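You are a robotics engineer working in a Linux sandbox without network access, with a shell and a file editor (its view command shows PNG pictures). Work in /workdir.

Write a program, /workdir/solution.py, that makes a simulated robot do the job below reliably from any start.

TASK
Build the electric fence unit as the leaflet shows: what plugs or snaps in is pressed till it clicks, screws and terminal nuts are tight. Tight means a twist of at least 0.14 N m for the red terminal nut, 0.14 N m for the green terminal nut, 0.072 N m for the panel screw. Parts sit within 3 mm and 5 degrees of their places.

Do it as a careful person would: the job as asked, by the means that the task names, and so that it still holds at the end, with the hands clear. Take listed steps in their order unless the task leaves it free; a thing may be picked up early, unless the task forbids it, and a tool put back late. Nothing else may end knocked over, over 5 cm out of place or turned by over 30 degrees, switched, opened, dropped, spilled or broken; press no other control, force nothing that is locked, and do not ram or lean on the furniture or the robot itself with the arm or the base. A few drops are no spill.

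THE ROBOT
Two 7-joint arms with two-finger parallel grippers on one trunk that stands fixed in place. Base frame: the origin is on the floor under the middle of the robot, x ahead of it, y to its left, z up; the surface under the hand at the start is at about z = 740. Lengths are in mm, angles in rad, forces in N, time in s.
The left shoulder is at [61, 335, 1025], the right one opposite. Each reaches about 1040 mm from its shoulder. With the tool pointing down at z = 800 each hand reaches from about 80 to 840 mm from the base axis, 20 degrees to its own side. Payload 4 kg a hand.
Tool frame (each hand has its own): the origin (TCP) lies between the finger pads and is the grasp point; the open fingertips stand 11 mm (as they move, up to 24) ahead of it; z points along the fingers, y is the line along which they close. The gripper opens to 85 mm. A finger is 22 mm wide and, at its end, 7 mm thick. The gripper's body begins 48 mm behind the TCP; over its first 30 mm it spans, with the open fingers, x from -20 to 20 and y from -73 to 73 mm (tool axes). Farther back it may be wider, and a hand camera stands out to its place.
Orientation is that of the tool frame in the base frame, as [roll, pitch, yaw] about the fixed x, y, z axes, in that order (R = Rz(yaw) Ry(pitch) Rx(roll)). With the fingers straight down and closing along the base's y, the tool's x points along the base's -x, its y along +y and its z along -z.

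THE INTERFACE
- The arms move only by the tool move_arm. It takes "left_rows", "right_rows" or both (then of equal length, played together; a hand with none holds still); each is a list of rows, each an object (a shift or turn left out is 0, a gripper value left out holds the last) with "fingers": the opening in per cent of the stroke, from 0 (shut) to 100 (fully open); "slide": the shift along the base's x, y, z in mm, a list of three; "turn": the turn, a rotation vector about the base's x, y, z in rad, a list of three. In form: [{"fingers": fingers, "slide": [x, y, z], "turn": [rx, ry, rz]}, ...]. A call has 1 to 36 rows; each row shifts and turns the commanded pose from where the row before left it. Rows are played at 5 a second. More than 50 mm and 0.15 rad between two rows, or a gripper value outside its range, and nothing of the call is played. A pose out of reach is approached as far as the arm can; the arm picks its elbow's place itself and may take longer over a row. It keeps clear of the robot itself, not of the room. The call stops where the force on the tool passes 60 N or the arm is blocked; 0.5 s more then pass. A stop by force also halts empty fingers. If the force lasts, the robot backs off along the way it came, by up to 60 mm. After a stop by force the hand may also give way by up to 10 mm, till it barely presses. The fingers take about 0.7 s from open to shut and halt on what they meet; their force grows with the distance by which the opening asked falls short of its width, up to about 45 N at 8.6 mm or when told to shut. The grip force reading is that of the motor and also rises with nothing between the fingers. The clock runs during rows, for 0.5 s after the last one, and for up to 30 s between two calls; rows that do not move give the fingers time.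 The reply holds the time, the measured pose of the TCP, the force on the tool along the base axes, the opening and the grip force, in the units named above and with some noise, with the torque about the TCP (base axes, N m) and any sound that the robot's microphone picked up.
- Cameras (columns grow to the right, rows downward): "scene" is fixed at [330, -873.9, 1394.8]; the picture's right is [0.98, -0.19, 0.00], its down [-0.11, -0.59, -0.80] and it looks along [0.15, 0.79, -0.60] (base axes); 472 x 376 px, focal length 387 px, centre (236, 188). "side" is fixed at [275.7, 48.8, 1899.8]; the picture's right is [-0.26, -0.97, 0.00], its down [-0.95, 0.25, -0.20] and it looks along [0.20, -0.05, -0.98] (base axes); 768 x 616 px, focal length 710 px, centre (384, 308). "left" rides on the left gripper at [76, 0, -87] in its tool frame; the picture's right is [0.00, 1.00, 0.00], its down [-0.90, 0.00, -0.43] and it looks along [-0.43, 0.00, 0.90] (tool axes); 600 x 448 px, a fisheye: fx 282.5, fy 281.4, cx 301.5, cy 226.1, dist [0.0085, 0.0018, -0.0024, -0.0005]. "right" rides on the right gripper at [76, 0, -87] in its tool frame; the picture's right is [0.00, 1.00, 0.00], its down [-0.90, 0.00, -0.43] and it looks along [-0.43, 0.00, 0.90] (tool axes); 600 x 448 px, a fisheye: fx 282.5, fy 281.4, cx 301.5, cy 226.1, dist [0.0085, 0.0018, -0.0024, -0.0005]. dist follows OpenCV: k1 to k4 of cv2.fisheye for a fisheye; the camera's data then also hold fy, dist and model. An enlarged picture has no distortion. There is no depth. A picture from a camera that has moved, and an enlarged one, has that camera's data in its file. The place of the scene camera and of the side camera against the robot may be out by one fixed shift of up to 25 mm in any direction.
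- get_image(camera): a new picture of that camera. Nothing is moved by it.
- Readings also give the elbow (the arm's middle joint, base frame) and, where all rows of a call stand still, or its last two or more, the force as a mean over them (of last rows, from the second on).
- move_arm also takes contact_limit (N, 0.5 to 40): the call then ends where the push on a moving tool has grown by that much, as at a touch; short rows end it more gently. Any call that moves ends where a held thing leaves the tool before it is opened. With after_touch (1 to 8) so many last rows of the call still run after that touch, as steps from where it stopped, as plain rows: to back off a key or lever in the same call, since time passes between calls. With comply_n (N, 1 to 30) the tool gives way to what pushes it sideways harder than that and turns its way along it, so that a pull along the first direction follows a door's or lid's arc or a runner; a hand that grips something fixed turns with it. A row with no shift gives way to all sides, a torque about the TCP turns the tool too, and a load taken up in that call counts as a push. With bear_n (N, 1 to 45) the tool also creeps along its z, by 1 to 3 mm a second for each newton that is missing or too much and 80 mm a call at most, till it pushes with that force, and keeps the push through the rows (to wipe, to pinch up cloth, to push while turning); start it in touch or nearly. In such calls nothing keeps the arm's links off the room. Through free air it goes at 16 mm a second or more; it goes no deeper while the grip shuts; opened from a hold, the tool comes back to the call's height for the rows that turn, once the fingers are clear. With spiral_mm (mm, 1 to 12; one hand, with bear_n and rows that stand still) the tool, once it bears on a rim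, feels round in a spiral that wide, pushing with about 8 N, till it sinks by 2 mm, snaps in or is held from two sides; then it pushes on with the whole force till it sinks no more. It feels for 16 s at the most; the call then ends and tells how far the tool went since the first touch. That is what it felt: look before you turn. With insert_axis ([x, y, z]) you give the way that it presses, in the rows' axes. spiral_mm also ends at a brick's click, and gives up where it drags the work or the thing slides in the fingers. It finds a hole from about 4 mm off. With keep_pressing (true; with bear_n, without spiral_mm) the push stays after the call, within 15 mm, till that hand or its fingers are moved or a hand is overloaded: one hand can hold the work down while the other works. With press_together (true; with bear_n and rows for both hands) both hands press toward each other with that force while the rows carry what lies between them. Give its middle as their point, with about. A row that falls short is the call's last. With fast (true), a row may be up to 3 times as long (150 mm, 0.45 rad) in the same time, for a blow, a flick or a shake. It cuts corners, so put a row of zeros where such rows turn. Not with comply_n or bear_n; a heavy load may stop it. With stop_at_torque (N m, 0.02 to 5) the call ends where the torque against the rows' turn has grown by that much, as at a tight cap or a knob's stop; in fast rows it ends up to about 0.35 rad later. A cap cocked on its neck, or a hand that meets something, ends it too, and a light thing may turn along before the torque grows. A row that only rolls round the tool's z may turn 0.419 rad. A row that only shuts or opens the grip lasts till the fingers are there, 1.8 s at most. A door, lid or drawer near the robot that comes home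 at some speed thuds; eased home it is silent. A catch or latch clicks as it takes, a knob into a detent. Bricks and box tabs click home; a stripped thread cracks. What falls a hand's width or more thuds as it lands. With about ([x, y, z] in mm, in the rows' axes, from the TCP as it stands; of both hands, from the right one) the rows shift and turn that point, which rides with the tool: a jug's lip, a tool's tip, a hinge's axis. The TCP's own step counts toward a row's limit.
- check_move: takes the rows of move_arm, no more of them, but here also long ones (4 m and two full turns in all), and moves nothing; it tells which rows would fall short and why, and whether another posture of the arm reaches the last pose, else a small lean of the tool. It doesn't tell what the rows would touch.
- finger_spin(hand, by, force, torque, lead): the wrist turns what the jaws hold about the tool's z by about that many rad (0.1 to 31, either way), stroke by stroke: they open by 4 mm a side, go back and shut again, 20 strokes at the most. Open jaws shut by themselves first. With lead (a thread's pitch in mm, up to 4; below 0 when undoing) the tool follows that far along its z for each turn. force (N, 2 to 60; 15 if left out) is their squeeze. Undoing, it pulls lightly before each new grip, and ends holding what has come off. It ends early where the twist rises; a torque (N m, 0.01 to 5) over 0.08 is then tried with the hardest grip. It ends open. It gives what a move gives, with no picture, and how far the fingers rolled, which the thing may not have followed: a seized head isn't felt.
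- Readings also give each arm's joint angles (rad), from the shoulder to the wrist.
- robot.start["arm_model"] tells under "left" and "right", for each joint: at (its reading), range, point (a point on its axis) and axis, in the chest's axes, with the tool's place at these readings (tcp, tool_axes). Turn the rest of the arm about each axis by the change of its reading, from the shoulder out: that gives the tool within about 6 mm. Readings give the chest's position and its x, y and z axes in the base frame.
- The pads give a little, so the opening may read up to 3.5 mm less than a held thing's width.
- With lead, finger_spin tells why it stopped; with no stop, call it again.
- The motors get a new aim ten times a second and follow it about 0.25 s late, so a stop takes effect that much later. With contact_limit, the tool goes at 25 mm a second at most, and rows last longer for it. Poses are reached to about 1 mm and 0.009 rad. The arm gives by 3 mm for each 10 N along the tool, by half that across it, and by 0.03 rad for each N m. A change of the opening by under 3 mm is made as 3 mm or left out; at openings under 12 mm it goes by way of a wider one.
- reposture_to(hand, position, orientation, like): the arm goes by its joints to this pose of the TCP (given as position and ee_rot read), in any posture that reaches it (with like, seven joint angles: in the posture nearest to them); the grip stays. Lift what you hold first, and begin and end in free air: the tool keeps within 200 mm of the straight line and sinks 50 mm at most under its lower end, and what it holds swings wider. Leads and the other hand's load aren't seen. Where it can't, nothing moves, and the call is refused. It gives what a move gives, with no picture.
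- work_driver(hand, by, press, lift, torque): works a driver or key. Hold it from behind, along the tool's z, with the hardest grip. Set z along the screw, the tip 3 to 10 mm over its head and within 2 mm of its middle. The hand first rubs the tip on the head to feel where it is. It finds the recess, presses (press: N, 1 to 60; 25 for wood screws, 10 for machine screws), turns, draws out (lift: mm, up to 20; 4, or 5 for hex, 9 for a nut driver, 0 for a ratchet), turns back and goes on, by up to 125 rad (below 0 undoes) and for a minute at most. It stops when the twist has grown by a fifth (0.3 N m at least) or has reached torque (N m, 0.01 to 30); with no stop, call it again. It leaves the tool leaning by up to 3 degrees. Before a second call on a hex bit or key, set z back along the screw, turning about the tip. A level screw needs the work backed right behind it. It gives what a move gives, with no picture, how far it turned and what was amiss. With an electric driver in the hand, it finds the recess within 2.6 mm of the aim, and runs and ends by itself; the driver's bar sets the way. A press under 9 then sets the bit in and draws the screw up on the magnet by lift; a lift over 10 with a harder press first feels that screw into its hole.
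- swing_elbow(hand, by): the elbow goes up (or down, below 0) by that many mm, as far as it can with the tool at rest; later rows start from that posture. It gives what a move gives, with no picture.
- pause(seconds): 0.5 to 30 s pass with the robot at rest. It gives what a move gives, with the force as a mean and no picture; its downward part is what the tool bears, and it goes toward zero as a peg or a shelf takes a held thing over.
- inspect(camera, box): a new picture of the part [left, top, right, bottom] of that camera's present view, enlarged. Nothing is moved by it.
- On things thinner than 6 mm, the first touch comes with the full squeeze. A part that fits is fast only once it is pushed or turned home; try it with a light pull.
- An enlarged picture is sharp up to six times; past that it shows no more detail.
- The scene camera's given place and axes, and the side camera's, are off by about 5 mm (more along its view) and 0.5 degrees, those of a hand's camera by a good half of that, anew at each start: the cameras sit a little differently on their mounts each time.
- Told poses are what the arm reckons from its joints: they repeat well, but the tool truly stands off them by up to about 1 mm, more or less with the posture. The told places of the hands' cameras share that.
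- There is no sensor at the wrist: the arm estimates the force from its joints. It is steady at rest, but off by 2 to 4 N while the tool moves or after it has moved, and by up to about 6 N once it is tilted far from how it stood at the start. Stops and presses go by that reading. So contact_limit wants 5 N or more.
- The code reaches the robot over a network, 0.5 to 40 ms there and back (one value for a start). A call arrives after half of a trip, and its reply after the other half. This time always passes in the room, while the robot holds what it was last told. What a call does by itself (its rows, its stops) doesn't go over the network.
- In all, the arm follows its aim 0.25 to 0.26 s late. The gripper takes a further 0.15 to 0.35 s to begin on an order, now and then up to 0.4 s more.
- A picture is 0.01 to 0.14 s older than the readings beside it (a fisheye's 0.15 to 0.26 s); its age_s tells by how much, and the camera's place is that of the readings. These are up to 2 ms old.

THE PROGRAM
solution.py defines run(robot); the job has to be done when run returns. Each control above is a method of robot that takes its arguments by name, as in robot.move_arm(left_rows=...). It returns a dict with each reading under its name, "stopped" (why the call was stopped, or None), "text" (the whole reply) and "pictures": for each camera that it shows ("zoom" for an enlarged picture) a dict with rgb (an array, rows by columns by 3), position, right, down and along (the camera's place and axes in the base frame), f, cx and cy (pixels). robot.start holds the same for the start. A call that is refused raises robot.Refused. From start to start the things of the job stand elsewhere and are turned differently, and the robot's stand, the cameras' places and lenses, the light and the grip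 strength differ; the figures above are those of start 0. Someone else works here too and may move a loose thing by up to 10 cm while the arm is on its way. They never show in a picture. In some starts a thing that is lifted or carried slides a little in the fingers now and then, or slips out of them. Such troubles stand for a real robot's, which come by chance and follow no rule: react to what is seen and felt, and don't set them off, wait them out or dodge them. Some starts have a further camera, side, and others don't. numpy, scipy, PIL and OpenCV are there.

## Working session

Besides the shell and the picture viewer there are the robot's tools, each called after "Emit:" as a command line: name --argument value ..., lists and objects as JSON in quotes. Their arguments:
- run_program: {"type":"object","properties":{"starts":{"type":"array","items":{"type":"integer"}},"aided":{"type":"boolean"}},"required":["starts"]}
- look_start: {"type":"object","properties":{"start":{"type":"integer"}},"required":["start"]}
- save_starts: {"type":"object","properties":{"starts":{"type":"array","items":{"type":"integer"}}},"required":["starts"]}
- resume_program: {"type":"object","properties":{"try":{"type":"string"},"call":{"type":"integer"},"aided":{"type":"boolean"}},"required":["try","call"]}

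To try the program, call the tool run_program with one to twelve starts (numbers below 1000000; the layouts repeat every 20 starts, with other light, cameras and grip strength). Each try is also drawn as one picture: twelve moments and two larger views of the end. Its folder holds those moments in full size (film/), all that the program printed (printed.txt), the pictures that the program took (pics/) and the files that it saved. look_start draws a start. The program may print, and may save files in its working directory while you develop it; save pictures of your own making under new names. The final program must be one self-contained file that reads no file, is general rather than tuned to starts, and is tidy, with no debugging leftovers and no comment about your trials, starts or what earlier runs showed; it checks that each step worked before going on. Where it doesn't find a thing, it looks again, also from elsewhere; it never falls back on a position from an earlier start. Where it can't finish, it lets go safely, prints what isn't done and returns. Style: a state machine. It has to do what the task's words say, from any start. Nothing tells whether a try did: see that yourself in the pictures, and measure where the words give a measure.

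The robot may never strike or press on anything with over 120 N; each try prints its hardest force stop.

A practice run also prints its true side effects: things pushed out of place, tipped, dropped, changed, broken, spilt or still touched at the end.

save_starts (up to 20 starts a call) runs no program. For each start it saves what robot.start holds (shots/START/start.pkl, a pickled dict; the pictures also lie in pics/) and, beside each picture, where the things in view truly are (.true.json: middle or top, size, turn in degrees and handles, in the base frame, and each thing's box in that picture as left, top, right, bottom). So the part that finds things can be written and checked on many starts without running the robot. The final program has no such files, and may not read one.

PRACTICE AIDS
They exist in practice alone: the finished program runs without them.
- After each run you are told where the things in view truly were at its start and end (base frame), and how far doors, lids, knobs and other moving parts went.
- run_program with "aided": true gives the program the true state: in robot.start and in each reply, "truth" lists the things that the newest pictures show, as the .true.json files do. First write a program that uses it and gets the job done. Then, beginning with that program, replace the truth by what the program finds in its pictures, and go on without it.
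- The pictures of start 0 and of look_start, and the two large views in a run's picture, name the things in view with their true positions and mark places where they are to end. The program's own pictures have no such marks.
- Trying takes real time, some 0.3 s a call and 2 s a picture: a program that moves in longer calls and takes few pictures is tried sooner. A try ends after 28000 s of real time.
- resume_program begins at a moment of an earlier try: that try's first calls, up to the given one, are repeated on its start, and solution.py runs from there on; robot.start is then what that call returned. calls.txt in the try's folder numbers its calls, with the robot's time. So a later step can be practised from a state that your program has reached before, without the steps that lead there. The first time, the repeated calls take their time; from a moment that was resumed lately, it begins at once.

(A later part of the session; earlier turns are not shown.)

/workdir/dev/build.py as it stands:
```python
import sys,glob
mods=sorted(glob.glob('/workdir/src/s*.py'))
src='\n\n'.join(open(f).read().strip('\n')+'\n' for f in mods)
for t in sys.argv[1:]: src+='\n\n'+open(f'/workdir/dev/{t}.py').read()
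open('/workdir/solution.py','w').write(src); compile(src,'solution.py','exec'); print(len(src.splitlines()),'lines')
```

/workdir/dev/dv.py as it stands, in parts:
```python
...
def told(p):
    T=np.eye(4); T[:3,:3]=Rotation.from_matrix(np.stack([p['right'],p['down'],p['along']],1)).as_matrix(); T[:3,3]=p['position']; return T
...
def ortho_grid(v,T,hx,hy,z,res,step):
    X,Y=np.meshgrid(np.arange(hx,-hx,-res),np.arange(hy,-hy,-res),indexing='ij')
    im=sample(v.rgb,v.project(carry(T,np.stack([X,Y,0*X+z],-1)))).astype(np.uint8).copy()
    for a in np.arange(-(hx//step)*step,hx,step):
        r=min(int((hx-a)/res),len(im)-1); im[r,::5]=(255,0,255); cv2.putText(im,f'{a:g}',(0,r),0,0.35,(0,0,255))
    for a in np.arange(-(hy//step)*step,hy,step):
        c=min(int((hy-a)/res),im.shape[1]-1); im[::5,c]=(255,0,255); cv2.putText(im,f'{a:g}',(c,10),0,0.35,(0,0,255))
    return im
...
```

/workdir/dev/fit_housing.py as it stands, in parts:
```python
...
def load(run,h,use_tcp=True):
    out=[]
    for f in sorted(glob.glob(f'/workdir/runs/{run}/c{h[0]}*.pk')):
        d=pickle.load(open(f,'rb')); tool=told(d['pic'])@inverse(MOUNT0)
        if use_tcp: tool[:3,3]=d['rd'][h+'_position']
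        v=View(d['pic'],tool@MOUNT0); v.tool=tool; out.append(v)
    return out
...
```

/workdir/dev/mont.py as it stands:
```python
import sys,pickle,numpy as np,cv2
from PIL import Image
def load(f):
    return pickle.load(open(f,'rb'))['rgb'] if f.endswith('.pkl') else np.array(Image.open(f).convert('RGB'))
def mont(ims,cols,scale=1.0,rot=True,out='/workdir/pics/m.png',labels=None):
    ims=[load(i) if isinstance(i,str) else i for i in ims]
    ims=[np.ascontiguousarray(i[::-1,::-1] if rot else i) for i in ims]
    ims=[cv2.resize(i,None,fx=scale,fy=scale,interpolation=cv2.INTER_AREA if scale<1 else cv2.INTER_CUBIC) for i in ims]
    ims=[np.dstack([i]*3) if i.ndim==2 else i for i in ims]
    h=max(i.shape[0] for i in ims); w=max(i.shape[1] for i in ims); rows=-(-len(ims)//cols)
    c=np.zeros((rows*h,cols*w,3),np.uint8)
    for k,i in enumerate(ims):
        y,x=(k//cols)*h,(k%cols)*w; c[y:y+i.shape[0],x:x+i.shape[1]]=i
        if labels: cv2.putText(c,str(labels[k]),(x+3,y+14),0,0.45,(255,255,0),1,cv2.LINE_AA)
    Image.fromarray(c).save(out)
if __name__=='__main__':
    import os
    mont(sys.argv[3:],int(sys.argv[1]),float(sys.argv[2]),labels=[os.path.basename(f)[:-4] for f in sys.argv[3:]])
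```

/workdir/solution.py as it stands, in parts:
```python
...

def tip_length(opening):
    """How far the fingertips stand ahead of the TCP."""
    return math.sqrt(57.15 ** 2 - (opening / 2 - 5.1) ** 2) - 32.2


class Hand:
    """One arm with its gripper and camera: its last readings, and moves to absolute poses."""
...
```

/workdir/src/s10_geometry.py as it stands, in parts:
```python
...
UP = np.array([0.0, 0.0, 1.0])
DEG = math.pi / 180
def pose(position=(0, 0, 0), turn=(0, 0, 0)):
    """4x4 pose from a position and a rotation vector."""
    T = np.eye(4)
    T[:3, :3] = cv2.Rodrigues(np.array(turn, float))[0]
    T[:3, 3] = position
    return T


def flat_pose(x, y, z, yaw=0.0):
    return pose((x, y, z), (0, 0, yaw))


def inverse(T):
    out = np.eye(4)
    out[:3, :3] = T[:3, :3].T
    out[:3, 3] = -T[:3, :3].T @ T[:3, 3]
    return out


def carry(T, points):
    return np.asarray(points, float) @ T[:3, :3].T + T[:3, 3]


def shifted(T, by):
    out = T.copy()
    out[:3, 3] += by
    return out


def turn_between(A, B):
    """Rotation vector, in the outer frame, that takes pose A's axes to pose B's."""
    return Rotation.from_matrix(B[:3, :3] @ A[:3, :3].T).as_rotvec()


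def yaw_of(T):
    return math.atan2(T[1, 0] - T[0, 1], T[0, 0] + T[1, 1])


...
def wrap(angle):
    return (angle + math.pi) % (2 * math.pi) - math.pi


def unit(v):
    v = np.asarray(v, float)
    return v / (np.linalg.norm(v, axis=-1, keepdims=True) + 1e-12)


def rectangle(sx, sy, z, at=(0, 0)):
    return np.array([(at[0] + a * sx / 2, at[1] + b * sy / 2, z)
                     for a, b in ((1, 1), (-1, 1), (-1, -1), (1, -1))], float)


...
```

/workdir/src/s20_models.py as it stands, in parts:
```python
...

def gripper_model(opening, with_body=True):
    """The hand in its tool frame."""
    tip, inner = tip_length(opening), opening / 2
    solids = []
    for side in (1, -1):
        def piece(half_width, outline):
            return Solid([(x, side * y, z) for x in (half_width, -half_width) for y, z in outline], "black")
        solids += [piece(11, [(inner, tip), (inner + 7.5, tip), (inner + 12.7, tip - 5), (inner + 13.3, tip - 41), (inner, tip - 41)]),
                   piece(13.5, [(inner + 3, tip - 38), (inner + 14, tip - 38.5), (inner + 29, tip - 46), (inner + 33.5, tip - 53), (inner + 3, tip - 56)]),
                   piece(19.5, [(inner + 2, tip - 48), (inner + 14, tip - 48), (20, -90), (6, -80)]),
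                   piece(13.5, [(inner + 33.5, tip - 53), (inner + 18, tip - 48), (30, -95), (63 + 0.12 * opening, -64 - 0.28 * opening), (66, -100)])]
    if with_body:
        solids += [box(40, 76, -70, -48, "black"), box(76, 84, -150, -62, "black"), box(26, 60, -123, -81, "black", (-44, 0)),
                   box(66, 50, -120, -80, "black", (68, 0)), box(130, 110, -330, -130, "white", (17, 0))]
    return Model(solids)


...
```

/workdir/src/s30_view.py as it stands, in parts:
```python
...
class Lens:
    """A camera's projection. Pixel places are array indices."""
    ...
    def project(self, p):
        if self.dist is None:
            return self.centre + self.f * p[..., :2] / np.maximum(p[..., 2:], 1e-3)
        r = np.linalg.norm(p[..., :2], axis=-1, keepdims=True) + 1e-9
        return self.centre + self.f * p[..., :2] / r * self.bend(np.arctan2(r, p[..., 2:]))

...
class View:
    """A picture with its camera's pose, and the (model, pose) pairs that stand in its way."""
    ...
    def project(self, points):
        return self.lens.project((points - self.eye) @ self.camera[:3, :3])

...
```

View /workdir/pics/m.png

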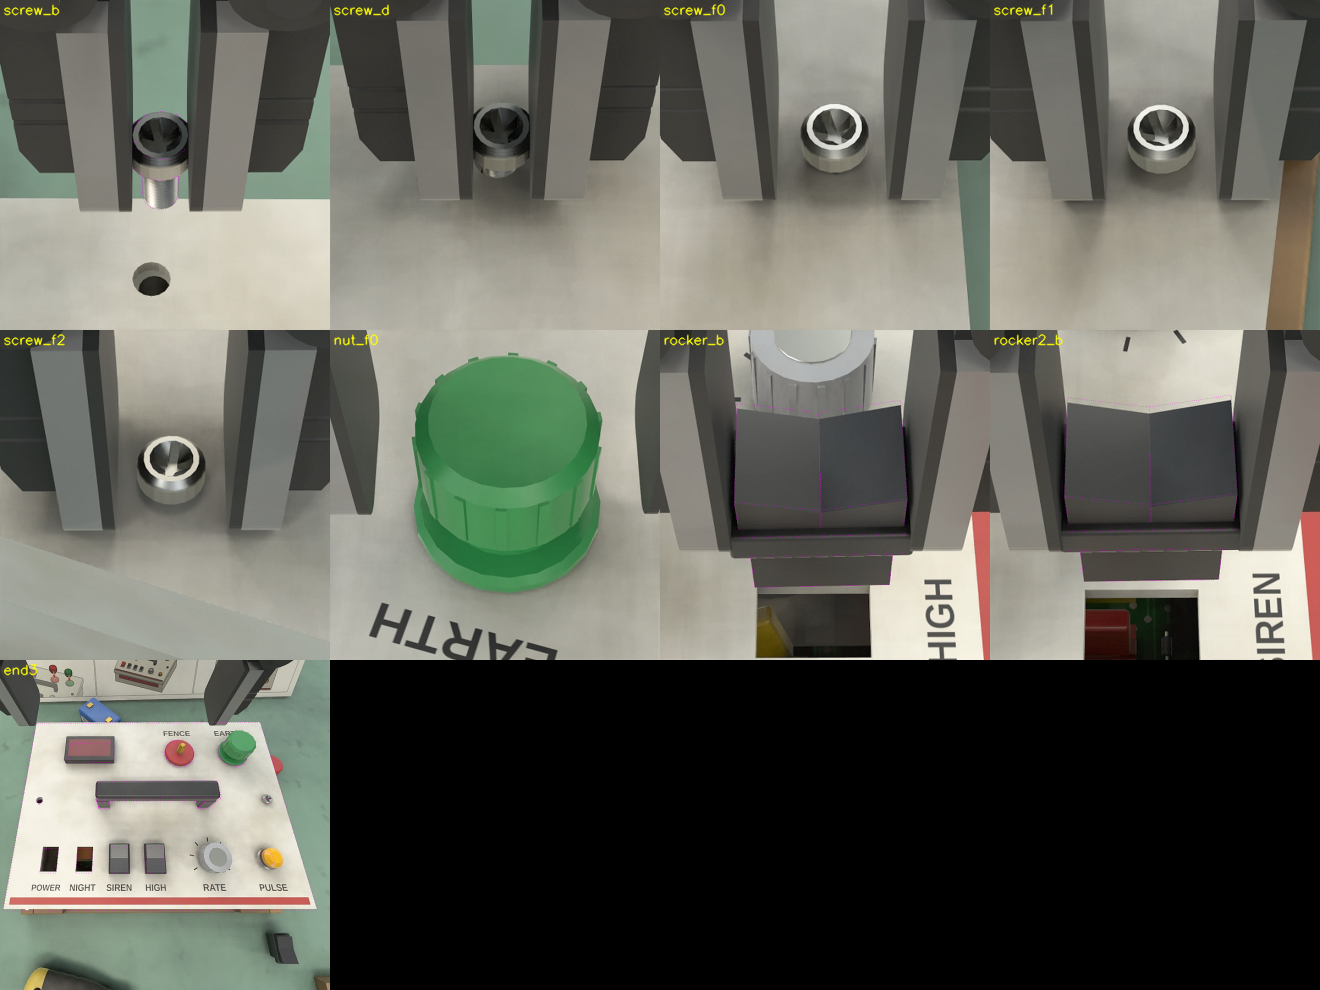

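```bash
cd /workdir/dev; cat >> dv.py <<'EOF'
def truth(s):
    import json
    out={}
    for f in glob.glob(f'/workdir/shots/{s%20}/pics/*.true.json'):
        d=json.load(open(f))
        for t in d['things']: out[(t['name'],*t['centre'])]=t
    return list(out.values())
def housing_of(s):
    t=[t for t in truth(s) if t['name'].endswith('fuse')][0]
    return flat_pose(t['centre'][0]+175,t['centre'][1]+(225 if t['name'][0]=='r' else 265),740)
EOF
python3 - <<'EOF'
from dv import *
ims=[];lab=[]
for s in range(20):
    st=pickle.load(open(f'/workdir/shots/{s}/start.pkl','rb')); P=st['pictures']
    n='side' if 'side' in P else 'scene'
    v=View(P[n],told(P[n])); im=ortho_grid(v,flat_pose(650,0,740),450,750,0,4.6,1e4); ims.append(im)
    H=housing_of(s); lab.append(f"{s} {H[0,3]:.0f},{H[1,3]:.0f}")
    print(s,H[:2,3],np.array(st['left_position']).round(),np.array(st['right_position']).round(),np.array(P['scene']['position']).round(),np.array(st['chest position']).round(),len(truth(s)))
mont(ims,4,1,False,labels=lab)
EOF
```

```text
0 [590. -50.] [ 531.  115. 1013.] [ 458. -294. 1092.] [ 330. -874. 1395.] [  -0.    0. 1025.] 16
1 [640. 100.] [ 484.  249. 1038.] [ 451.  -91. 1044.] [ 195. -768. 1815.] [  -0.   -0. 1025.] 16
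2 [640.  50.] [ 485.  244. 1032.] [ 476. -261. 1076.] [ 187.   22. 1885.] [   0.   -0. 1025.] 16
3 [540. -50.] [ 534.  103. 1008.] [ 472. -406. 1009.] [ 785.  192. 2161.] [   0.   -0. 1025.] 16
4 [590. 100.] [ 482.  252. 1040.] [ 451.  -88. 1084.] [  60. -584. 2009.] [   0.    0. 1025.] 16
5 [540.   0.] [ 431.  160. 1054.] [ 536. -325. 1009.] [ 730.  881. 1907.] [  -0.    0. 1025.] 16
6 [690.  50.] [ 461.  289. 1025.] [ 499. -215. 1008.] [  123. -1088.  1354.] [  -0.    0. 1025.] 16
7 [540. 150.] [ 487.  393. 1060.] [ 441. -131. 1058.] [ 197. -654. 1503.] [   0.   -0. 1025.] 16
8 [690. 100.] [ 407.  212. 1097.] [ 446. -112. 1098.] [  26. -559. 2002.] [   0.    0. 1025.] 16
9 [640. 100.] [ 443.  316. 1076.] [ 456.  -63. 1005.] [ 263. -699. 1489.] [  -0.    0. 1025.] 16
10 [690. -50.] [ 450.   94. 1054.] [ 468. -277. 1071.] [ 358. -836. 1403.] [   0.    0. 1025.] 16
11 [590. -50.] [ 452.   88. 1058.] [ 463. -286. 1068.] [ 756. -921. 1894.] [  -0.    0. 1025.] 16
12 [640. 100.] [ 511.  363. 1027.] [ 532. -113. 1010.] [ 288. -630. 1618.] [  -0.    0. 1025.] 16
13 [490.  50.] [ 442.  128. 1086.] [ 512. -179. 1033.] [  77. -774. 1395.] [   0.    0. 1025.] 16
14 [690. -50.] [ 518.  164. 1005.] [ 481. -254. 1047.] [ 281. -857. 1515.] [  -0.   -0. 1025.] 16
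15 [690.  50.] [ 499.  215. 1054.] [ 447. -108. 1075.] [ 413. -694. 1549.] [   0.    0. 1025.] 16
16 [590. 100.] [ 487.  319. 1009.] [ 436. -148. 1054.] [ 770. -948. 1771.] [  -0.   -0. 1025.] 16
17 [690. 100.] [ 408.  212. 1093.] [ 440. -135. 1056.] [ 486.   94. 1969.] [  -0.   -0. 1025.] 16
18 [590. 100.] [ 492.  229. 1039.] [ 438. -141. 1057.] [ 744. -573. 1641.] [  -0.   -0. 1025.] 16
19 [640. 150.] [ 499.  329. 1014.] [ 534. -102. 1015.] [  23. -218. 1688.] [  -0.    0. 1025.] 16
```

View /workdir/pics/m.png

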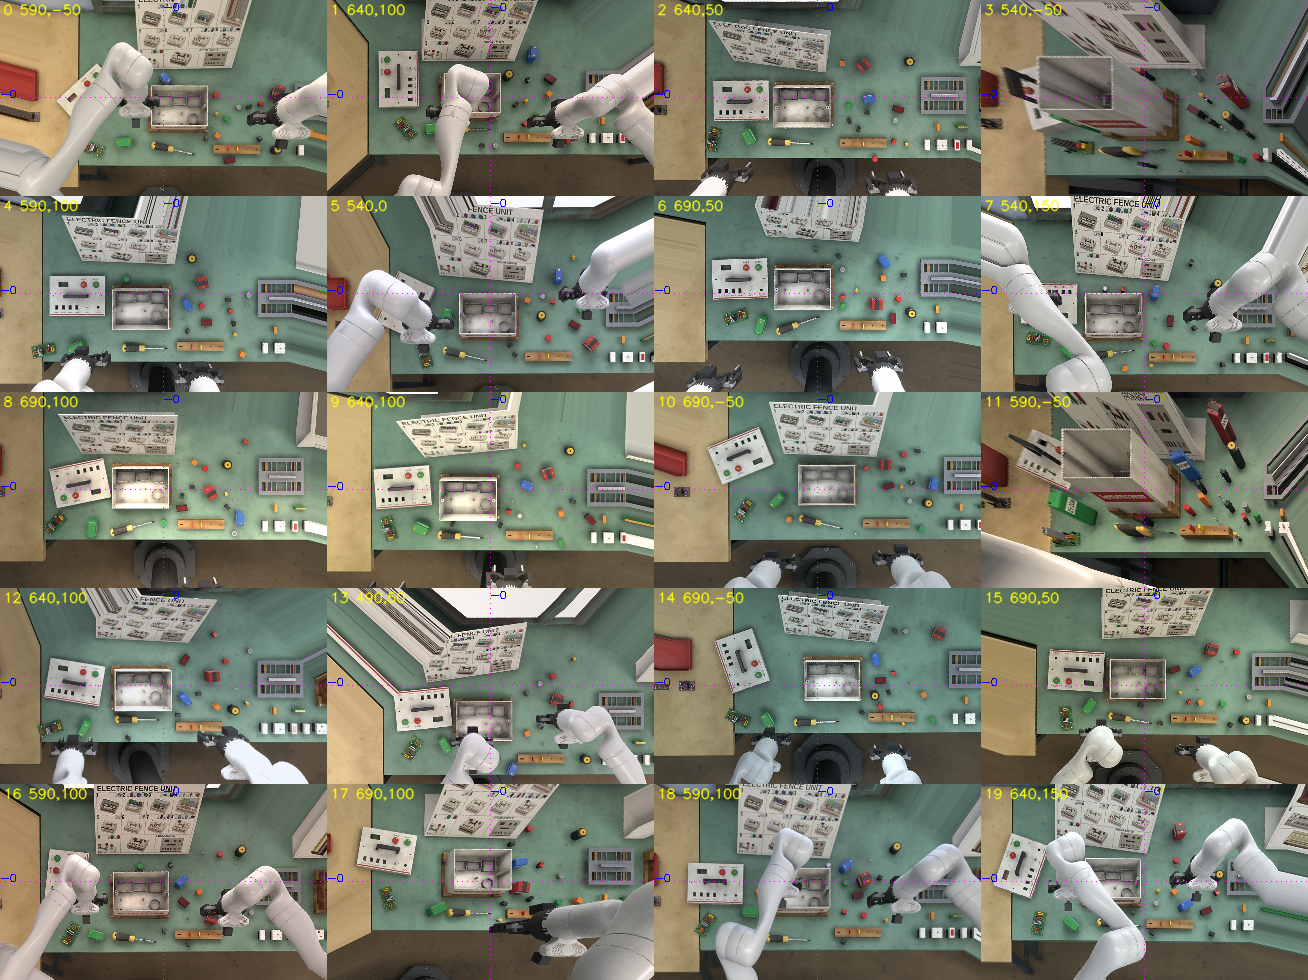

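```bash
cd /workdir; cat > src/s40_arm.py <<'EOF'
# ----------------------------------------------------------------------------
# The arms
# ----------------------------------------------------------------------------

POINTING_DOWN = pose(turn=(0, math.pi, 0))
WRIST_LENGTH = 309.5
REACH = 724.0
STROKE = 85.0
CAMERA_PITCH = 0.445
NOMINAL_MOUNT = np.array([[0, -math.cos(CAMERA_PITCH), -math.sin(CAMERA_PITCH), 76.0],
                          [1, 0, 0, 0],
                          [0, -math.sin(CAMERA_PITCH), math.cos(CAMERA_PITCH), -87.5],
                          [0, 0, 0, 1]])
CLEAR_VIEW = (158, 4, 442, 288)


def tool_pose(position, yaw=0.0, lean=(0, 0, 0)):
    """The tool pointing down, turned by yaw (0: camera towards the robot), then leant."""
    return pose(position, lean) @ pose(turn=(0, 0, yaw)) @ POINTING_DOWN


def yaw_and_lean(T):
    """Inverse of tool_pose for the tool's orientation."""
    axis = np.array([T[1, 2], -T[0, 2], 0])
    lean = unit(axis) * math.atan2(np.linalg.norm(axis), -T[2, 2])
    return yaw_of(pose(turn=-lean) @ T @ POINTING_DOWN), lean


def turned_about(T, point, turn):
    return pose(point, turn) @ shifted(T, -np.asarray(point, float))


class Hand:
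    """One arm with its gripper and camera: its last readings, and moves to absolute poses."""

    def __init__(self, robot, name):
        self.robot, self.name = robot, name
        self.side = 1 if name == "left" else -1
        self.shoulder = np.array(robot.start["chest position"]) + robot.start["arm_model"][name]["point"][1]
        self.fisheye = Lens(robot.get_image(camera=name)["pictures"][name])
        self.mount = NOMINAL_MOUNT.copy()
        self.heard = []
        self.read(robot.start)

    def read(self, reply):
        self.reply = reply
        self.pose = pose(reply[self.name + "_position"], Rotation.from_euler("xyz", reply[self.name + "_ee_rot"]).as_rotvec())
        self.force = np.array(reply[self.name + "_force"], float)
        self.opening = float(reply[self.name + "_grip_width"])
        self.elbow = np.array(reply[self.name + "_elbow"], float)
        forearm = self.position - WRIST_LENGTH * self.pose[:3, 2] - self.elbow
        wound = math.atan2(forearm[1], forearm[0]) + self.side * (math.pi - reply[self.name + "_joint angles"][6])
        self.yaw = wound + wrap(yaw_and_lean(self.pose)[0] - wound)
        if reply.get("heard"):
            self.heard.append(str(reply["heard"]))
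        return reply

    @property
    def position(self):
        return self.pose[:3, 3].copy()

    def stretch(self, T):
        """Distance from the shoulder to the wrist when the tool is at T."""
        return float(np.linalg.norm(T[:3, 3] - WRIST_LENGTH * T[:3, 2] - self.shoulder))

    def bearing(self, position):
        return math.atan2(position[1] - self.shoulder[1], position[0] - self.shoulder[0])

    def twist(self, T):
        """How far the last joint is from the middle of its range when the tool is at T."""
        return wrap(yaw_and_lean(T)[0] - self.bearing(T[:3, 3] - WRIST_LENGTH * T[:3, 2]) - math.pi)

    def winding(self, T):
        """T's yaw, counted so that the wrist stays within its range."""
        return self.bearing(T[:3, 3] - WRIST_LENGTH * T[:3, 2]) + self.side * math.pi + self.twist(T)

    def within_reach(self, T, pivot=None, reach=REACH):
        """T, leant away from the shoulder about a pivot (or its TCP) as far as the reach demands."""
        if self.stretch(T) <= reach:
            return T
        pivot = T[:3, 3] if pivot is None else pivot
        axis = np.cross(unit((pivot - self.shoulder) * (1, 1, 0)), UP)
        low, high = 0.0, 1.0
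        for _ in range(10):
            middle = (low + high) / 2
            low, high = (middle, high) if self.stretch(turned_about(T, pivot, middle * axis)) > reach else (low, middle)
        return turned_about(T, pivot, high * axis)

    def path(self, start, goal, start_yaw=None, goal_yaw=None, step=45.0):
        """Poses along a straight line, with the yaw and the lean changing evenly; the shortest turn by default."""
        (yaw0, lean0), (yaw1, lean1) = yaw_and_lean(start), yaw_and_lean(goal)
        yaw0, yaw1 = (yaw0, yaw0 + wrap(yaw1 - yaw0)) if start_yaw is None else (start_yaw, goal_yaw)
        shift = goal[:3, 3] - start[:3, 3]
        reach = max(REACH, self.stretch(start), self.stretch(goal)) + 0.5
        count = max(1, math.ceil(max(np.linalg.norm(shift) / step, abs(yaw1 - yaw0) / 0.135, np.linalg.norm(lean1 - lean0) / 0.135)))
        while True:
            poses = [self.within_reach(tool_pose(start[:3, 3] + s * shift, yaw0 + s * (yaw1 - yaw0), lean0 + s * (lean1 - lean0)),
                                       reach=reach) for s in np.arange(1, count + 1) / count]
            if max(np.linalg.norm(turn_between(a, b)) for a, b in zip([start] + poses, poses)) < 0.147:
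                return poses
            count += 1 + count // 6

    def play(self, poses, opening=None, rest=0, **options):
        """Plays one row for each pose, then `rest` still rows. True where nothing cut them short."""
        chain = [self.pose, *poses]
        rows = [{"slide": (b - a)[:3, 3].tolist(), "turn": turn_between(a, b).tolist()} for a, b in zip(chain, chain[1:])]
        rows += [{"slide": [0, 0, 0]} for _ in range(rest)]
        if opening is not None:
            rows[0]["fingers"] = float(np.clip(100 * opening / STROKE, 0, 100))
        for first in range(0, len(rows), 36):
            reply = self.read(self.robot.move_arm(**{self.name + "_rows": rows[first:first + 36]}, **options))
            if reply["stopped"] or "out of reach" in reply["text"]:
                return False
        return True

    def slide(self, goal, step=45.0, **options):
        return self.play(self.path(self.pose, goal, step=step), **options)

    def rise(self, by, step=30.0, **options):
        return self.slide(self.within_reach(shifted(self.pose, by * UP), reach=max(REACH, self.stretch(self.pose))), step, **options)

    def trim(self, goal):
        """Brings the tool exactly to a pose nearby. The arm leaves out tiny steps, so it goes by a detour."""
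        for _ in range(3):
            miss, turn = goal[:3, 3] - self.position, np.linalg.norm(turn_between(self.pose, goal))
            if np.linalg.norm(miss[:2]) < 0.4 and abs(miss[2]) < 1.0 and turn < 0.25 * DEG:
                return
            detour = turned_about(goal, goal[:3, 3], UP * (1.2 * DEG if turn > 0.15 * DEG else 0))
            self.play(self.path(self.pose, shifted(detour, (0, 1.5, 3))) + [goal], rest=2)

    def grip(self, opening):
        self.play([], opening, rest=1)
        return self.opening

    def look(self, points=None, blockers=(), box=None):
        """A picture; enlarged to a box, or to just hold `points`, if given. The arm must be at rest."""
        if points is not None:
            uv = self.fisheye.project(carry(inverse(self.pose @ self.mount), points))
            low, high = (np.clip(bound, 40, self.fisheye.size - 40) for bound in (uv.min(0), uv.max(0)))
            half = np.maximum((high - low) / 2, 40)
            box = (*np.maximum((low + high) / 2 - half, 0), *np.minimum((low + high) / 2 + half, self.fisheye.size))
        if box is None:
            picture = self.robot.get_image(camera=self.name)["pictures"][self.name]
        else:
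            picture = self.robot.inspect(camera=self.name, box=[int(v) for v in box])["pictures"]["zoom"]
        axes = np.stack([picture["right"], picture["down"], picture["along"]], 1)
        tool = pose(self.position, Rotation.from_matrix(axes @ NOMINAL_MOUNT[:3, :3].T).as_rotvec())
        view = View(picture, tool @ self.mount, [*blockers, (gripper_model(self.opening, False), tool)])
        view.tool, view.hand = tool, self
        return view

    def viewpoint(self, target, distance, twist=0.0, lean=(0, 0, 0)):
        """The tool's pose from which the camera has `target` in the middle of its clear view."""
        T = tool_pose((0, 0, 0), self.bearing(target) + math.pi + twist, lean)
        sight = carry(T, NOMINAL_MOUNT[:3, 3] + distance * unit((-0.16, 0, 1)))
        return self.within_reach(shifted(T, target - sight), np.asarray(target, float), REACH - 10)
EOF
python3 - <<'EOF'
s=open('/workdir/src/s20_models.py').read()
s=s.replace('''def gripper_model(''','''def tip_length(opening):
    """How far the fingertips stand ahead of the TCP."""
    return math.sqrt(57.15 ** 2 - (opening / 2 - 5.1) ** 2) - 32.2


def gripper_model(''')
open('/workdir/src/s20_models.py','w').write(s)
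EOF
cat > dev/xl.py <<'EOF'
import pickle
np.set_printoptions(precision=2,suppress=True,linewidth=200)
def go(h,T,**k):
    ok=h.play(h.path(h.pose,T,h.yaw,h.winding(T)),**k)
    if not ok: print('SHORT',T[:3,3],h.position,h.reply['stopped'],[l for l in h.reply['text'].split('\n') if 'reach' in l])
    return ok
def keep(v,name,**extra):
    pickle.dump(dict(png=cv2.imencode('.png',v.rgb.astype(np.uint8))[1],lens=vars(v.lens),tool=v.tool,camera=v.camera,hand=v.hand.name,opening=v.hand.opening,**extra),open(name+'.vw','wb'))
EOF
cat > dev/y1.py <<'EOF'
def run(robot):
    L,R=Hand(robot,'left'),Hand(robot,'right')
    t=[t for t in robot.start['truth'] if t['name'].endswith('fuse')][0]
    H=np.array([t['centre'][0]+175,t['centre'][1]+(225 if t['name'][0]=='r' else 265),740.])
    park=lambda h: tool_pose((300,h.side*540,1060),h.bearing((300,h.side*540))+math.pi)
    for h in (L,R): keep(h.look(),'start_'+h.name)
    go(L,park(L))
    for h in (R,L):
        k=0
        for dx,dy in ([(-140,-430),(30,-430),(200,-430),(200,-240),(30,-240),(-140,-240),(-150,-30),(150,-30)] if h is R else [(-140,420),(50,420),(50,220),(-140,220),(-150,60),(150,100)]):
            go(h,h.viewpoint(H+(dx,dy,0),370),rest=2); keep(h.look(box=CLEAR_VIEW),f's_{h.name}{k}'); k+=1
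            if (dx,dy) in((150,-30),(150,100)): keep(h.look(),f'leaf_{h.name}')
        for k,(tw,ln,d) in enumerate([(0,(0,0,0),290),(h.side*1.3,(0,0,0),290),(-h.side*1.3,(0,-.1,0),270),(-h.side*2.7,(0,-.3,0),250)]):
            go(h,h.viewpoint(H+(0,0,83),d,tw,ln),rest=3); keep(h.look(carry(flat_pose(*H),rectangle(200,270,83))),f'c_{h.name}{k}')
        go(h,park(h))
EOF
python3 dev/build.py xl y1; df -h /workdir | tail -1
```

```text
645 lines
/dev/vda        252G  2.0G   80G   3% /
```

Emit:
run_program --starts '[20,26]' --aided true

```text
start 20: the program ran to its end; ended at 78 s after 53 calls; force stops 0; side effects: none; picture: runs/020_start20/film.png
truly, at the start (base frame, mm): battery pack middle [439.0, 191.0, 767.0], turned 95.0 degrees; pulse capacitor middle [723.0, 8.0, 764.0], turned 47.0 degrees; pulse transformer middle [665.0, -491.0, 766.0], turned -16.0 degrees; round siren middle [413.0, -490.0, 758.0], turned -80.0 degrees; control board middle [418.0, 337.0, 756.0], turned 69.0 degrees; fence unit panel middle [648.0, 346.0, 766.0], turned -47.0 degrees; plug-in relay middle [474.0, -225.0, 754.0], turned -34.0 degrees; red fuse middle [415.0, -275.0, 759.0], turned -90.0 degrees; yellow fuse middle [415.0, -315.0, 759.0], turned -90.0 degrees; panel screw middle [594.0, -470.0, 748.0], turned -163.0 degrees; panel screw middle [513.0, -205.0, 748.0], turned 155.0 degrees; rocker switch middle [619.0, -423.0, 752.0], turned 12.0 degrees; rocker switch middle [606.0, -369.0, 752.0], turned -163.0 degrees; rocker switch middle [462.0, -178.0, 752.0], turned -90.0 degrees; rocker switch middle [462.0, -418.0, 752.0], turned 128.0 degrees; voltage display middle [364.0, -282.0, 750.0], turned 102.0 degrees
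truly, at the end (base frame, mm): battery pack middle [439.0, 191.0, 767.0], turned 95.0 degrees; pulse capacitor middle [723.0, 8.0, 764.0], turned 47.0 degrees; pulse transformer middle [665.0, -491.0, 766.0], turned -16.0 degrees; round siren middle [413.0, -490.0, 758.0], turned -80.0 degrees; control board middle [418.0, 337.0, 756.0], turned 69.0 degrees; fence unit panel middle [648.0, 346.0, 766.0], turned -47.0 degrees; plug-in relay middle [474.0, -225.0, 754.0], turned -34.0 degrees; red fuse middle [415.0, -275.0, 759.0], turned -90.0 degrees; yellow fuse middle [415.0, -315.0, 759.0], turned -90.0 degrees; panel screw middle [594.0, -470.0, 748.0], turned -163.0 degrees; panel screw middle [513.0, -205.0, 748.0], turned 155.0 degrees; rocker switch middle [619.0, -423.0, 752.0], turned 12.0 degrees; rocker switch middle [606.0, -369.0, 752.0], turned -163.0 degrees; rocker switch middle [462.0, -178.0, 752.0], turned -90.0 degrees; rocker switch middle [462.0, -418.0, 752.0], turned 128.0 degrees; voltage display middle [364.0, -282.0, 750.0], turned 102.0 degrees

start 26: the program ran to its end; ended at 77 s after 53 calls; force stops 0; side effects: none; picture: runs/020_start26/film.png
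truly, at the start (base frame, mm): battery pack middle [521.0, 240.0, 767.0], turned 165.0 degrees; pulse capacitor middle [803.0, -306.0, 764.0], turned -141.0 degrees; pulse transformer middle [617.0, -272.0, 766.0], turned -90.0 degrees; round siren middle [574.0, -429.0, 758.0], turned -51.0 degrees; control board middle [551.0, 363.0, 756.0], turned -72.0 degrees; fence unit panel middle [725.0, 337.0, 766.0], turned -88.0 degrees; plug-in relay middle [730.0, -303.0, 754.0], turned -178.0 degrees; red fuse middle [515.0, -175.0, 759.0], turned -90.0 degrees; yellow fuse middle [515.0, -215.0, 759.0], turned -90.0 degrees; rocker switch middle [643.0, -123.0, 752.0], turned 26.0 degrees; rocker switch middle [860.0, -4.0, 752.0], turned 92.0 degrees; rocker switch middle [744.0, -400.0, 752.0], turned -175.0 degrees; rocker switch middle [828.0, -104.0, 752.0], turned -46.0 degrees; voltage display middle [548.0, -350.0, 750.0], turned 0.0 degrees; pulse lamp middle [673.0, -187.0, 752.0], turned 9.0 degrees; rate knob middle [767.0, -123.0, 748.0], turned 124.0 degrees
truly, at the end (base frame, mm): battery pack middle [521.0, 240.0, 767.0], turned 165.0 degrees; pulse capacitor middle [803.0, -306.0, 764.0], turned -141.0 degrees; pulse transformer middle [617.0, -272.0, 766.0], turned -90.0 degrees; round siren middle [574.0, -429.0, 758.0], turned -51.0 degrees; control board middle [551.0, 363.0, 756.0], turned -72.0 degrees; fence unit panel middle [725.0, 337.0, 766.0], turned -88.0 degrees; plug-in relay middle [730.0, -303.0, 754.0], turned -178.0 degrees; red fuse middle [515.0, -175.0, 759.0], turned -90.0 degrees; yellow fuse middle [515.0, -215.0, 759.0], turned -90.0 degrees; panel screw middle [818.0, -373.0, 748.0], turned -32.0 degrees; panel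 screw middle [722.0, -119.0, 748.0], turned -114.0 degrees; rocker switch middle [643.0, -123.0, 752.0], turned 26.0 degrees; rocker switch middle [860.0, -4.0, 752.0], turned 92.0 degrees; rocker switch middle [744.0, -400.0, 752.0], turned -175.0 degrees; rocker switch middle [828.0, -104.0, 752.0], turned -46.0 degrees; voltage display middle [548.0, -350.0, 750.0], turned 0.0 degrees
```

```bash
cd /workdir; ls; ls src dev; wc -l src/*.py; ls runs/020_start20 runs/020_start26
```

```text
dev
pics
runs
shots
solution.py
src
start0
dev:
build.py
dv.py
fh2.py
fh3.py
fit_housing.py
fp.py
fparts.py
lib0.py
mont.py
ortho.py
pfit.py
t1.py
t2.py
t3.py
t4.py
t5.py
tri.py
v1.py
x1.py
x2.py
x3.py
x4.py
x5.py
x6.py
x7.py
x8.py
x9.py
xl.py
y1.py

src:
s00_head.py
s10_geometry.py
s20_models.py
s30_view.py
s40_arm.py
    8 src/s00_head.py
  154 src/s10_geometry.py
  115 src/s20_models.py
  177 src/s30_view.py
  156 src/s40_arm.py
  610 total
runs/020_start20:
c_left0.vw
c_left1.vw
c_left2.vw
c_left3.vw
c_right0.vw
c_right1.vw
c_right2.vw
c_right3.vw
calls.txt
film
film.png
leaf_left.vw
leaf_right.vw
pics
printed.txt
s_left0.vw
s_left1.vw
s_left2.vw
s_left3.vw
s_left4.vw
s_left5.vw
s_right0.vw
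s_right1.vw
s_right2.vw
s_right3.vw
s_right4.vw
s_right5.vw
s_right6.vw
s_right7.vw
solution.py
start_left.vw
start_right.vw

runs/020_start26:
c_left0.vw
c_left1.vw
c_left2.vw
c_left3.vw
c_right0.vw
c_right1.vw
c_right2.vw
c_right3.vw
calls.txt
film
film.png
leaf_left.vw
leaf_right.vw
pics
printed.txt
s_left0.vw
s_left1.vw
s_left2.vw
s_left3.vw
s_left4.vw
s_left5.vw
s_right0.vw
s_right1.vw
s_right2.vw
s_right3.vw
s_right4.vw
s_right5.vw
s_right6.vw
s_right7.vw
solution.py
start_left.vw
start_right.vw
```

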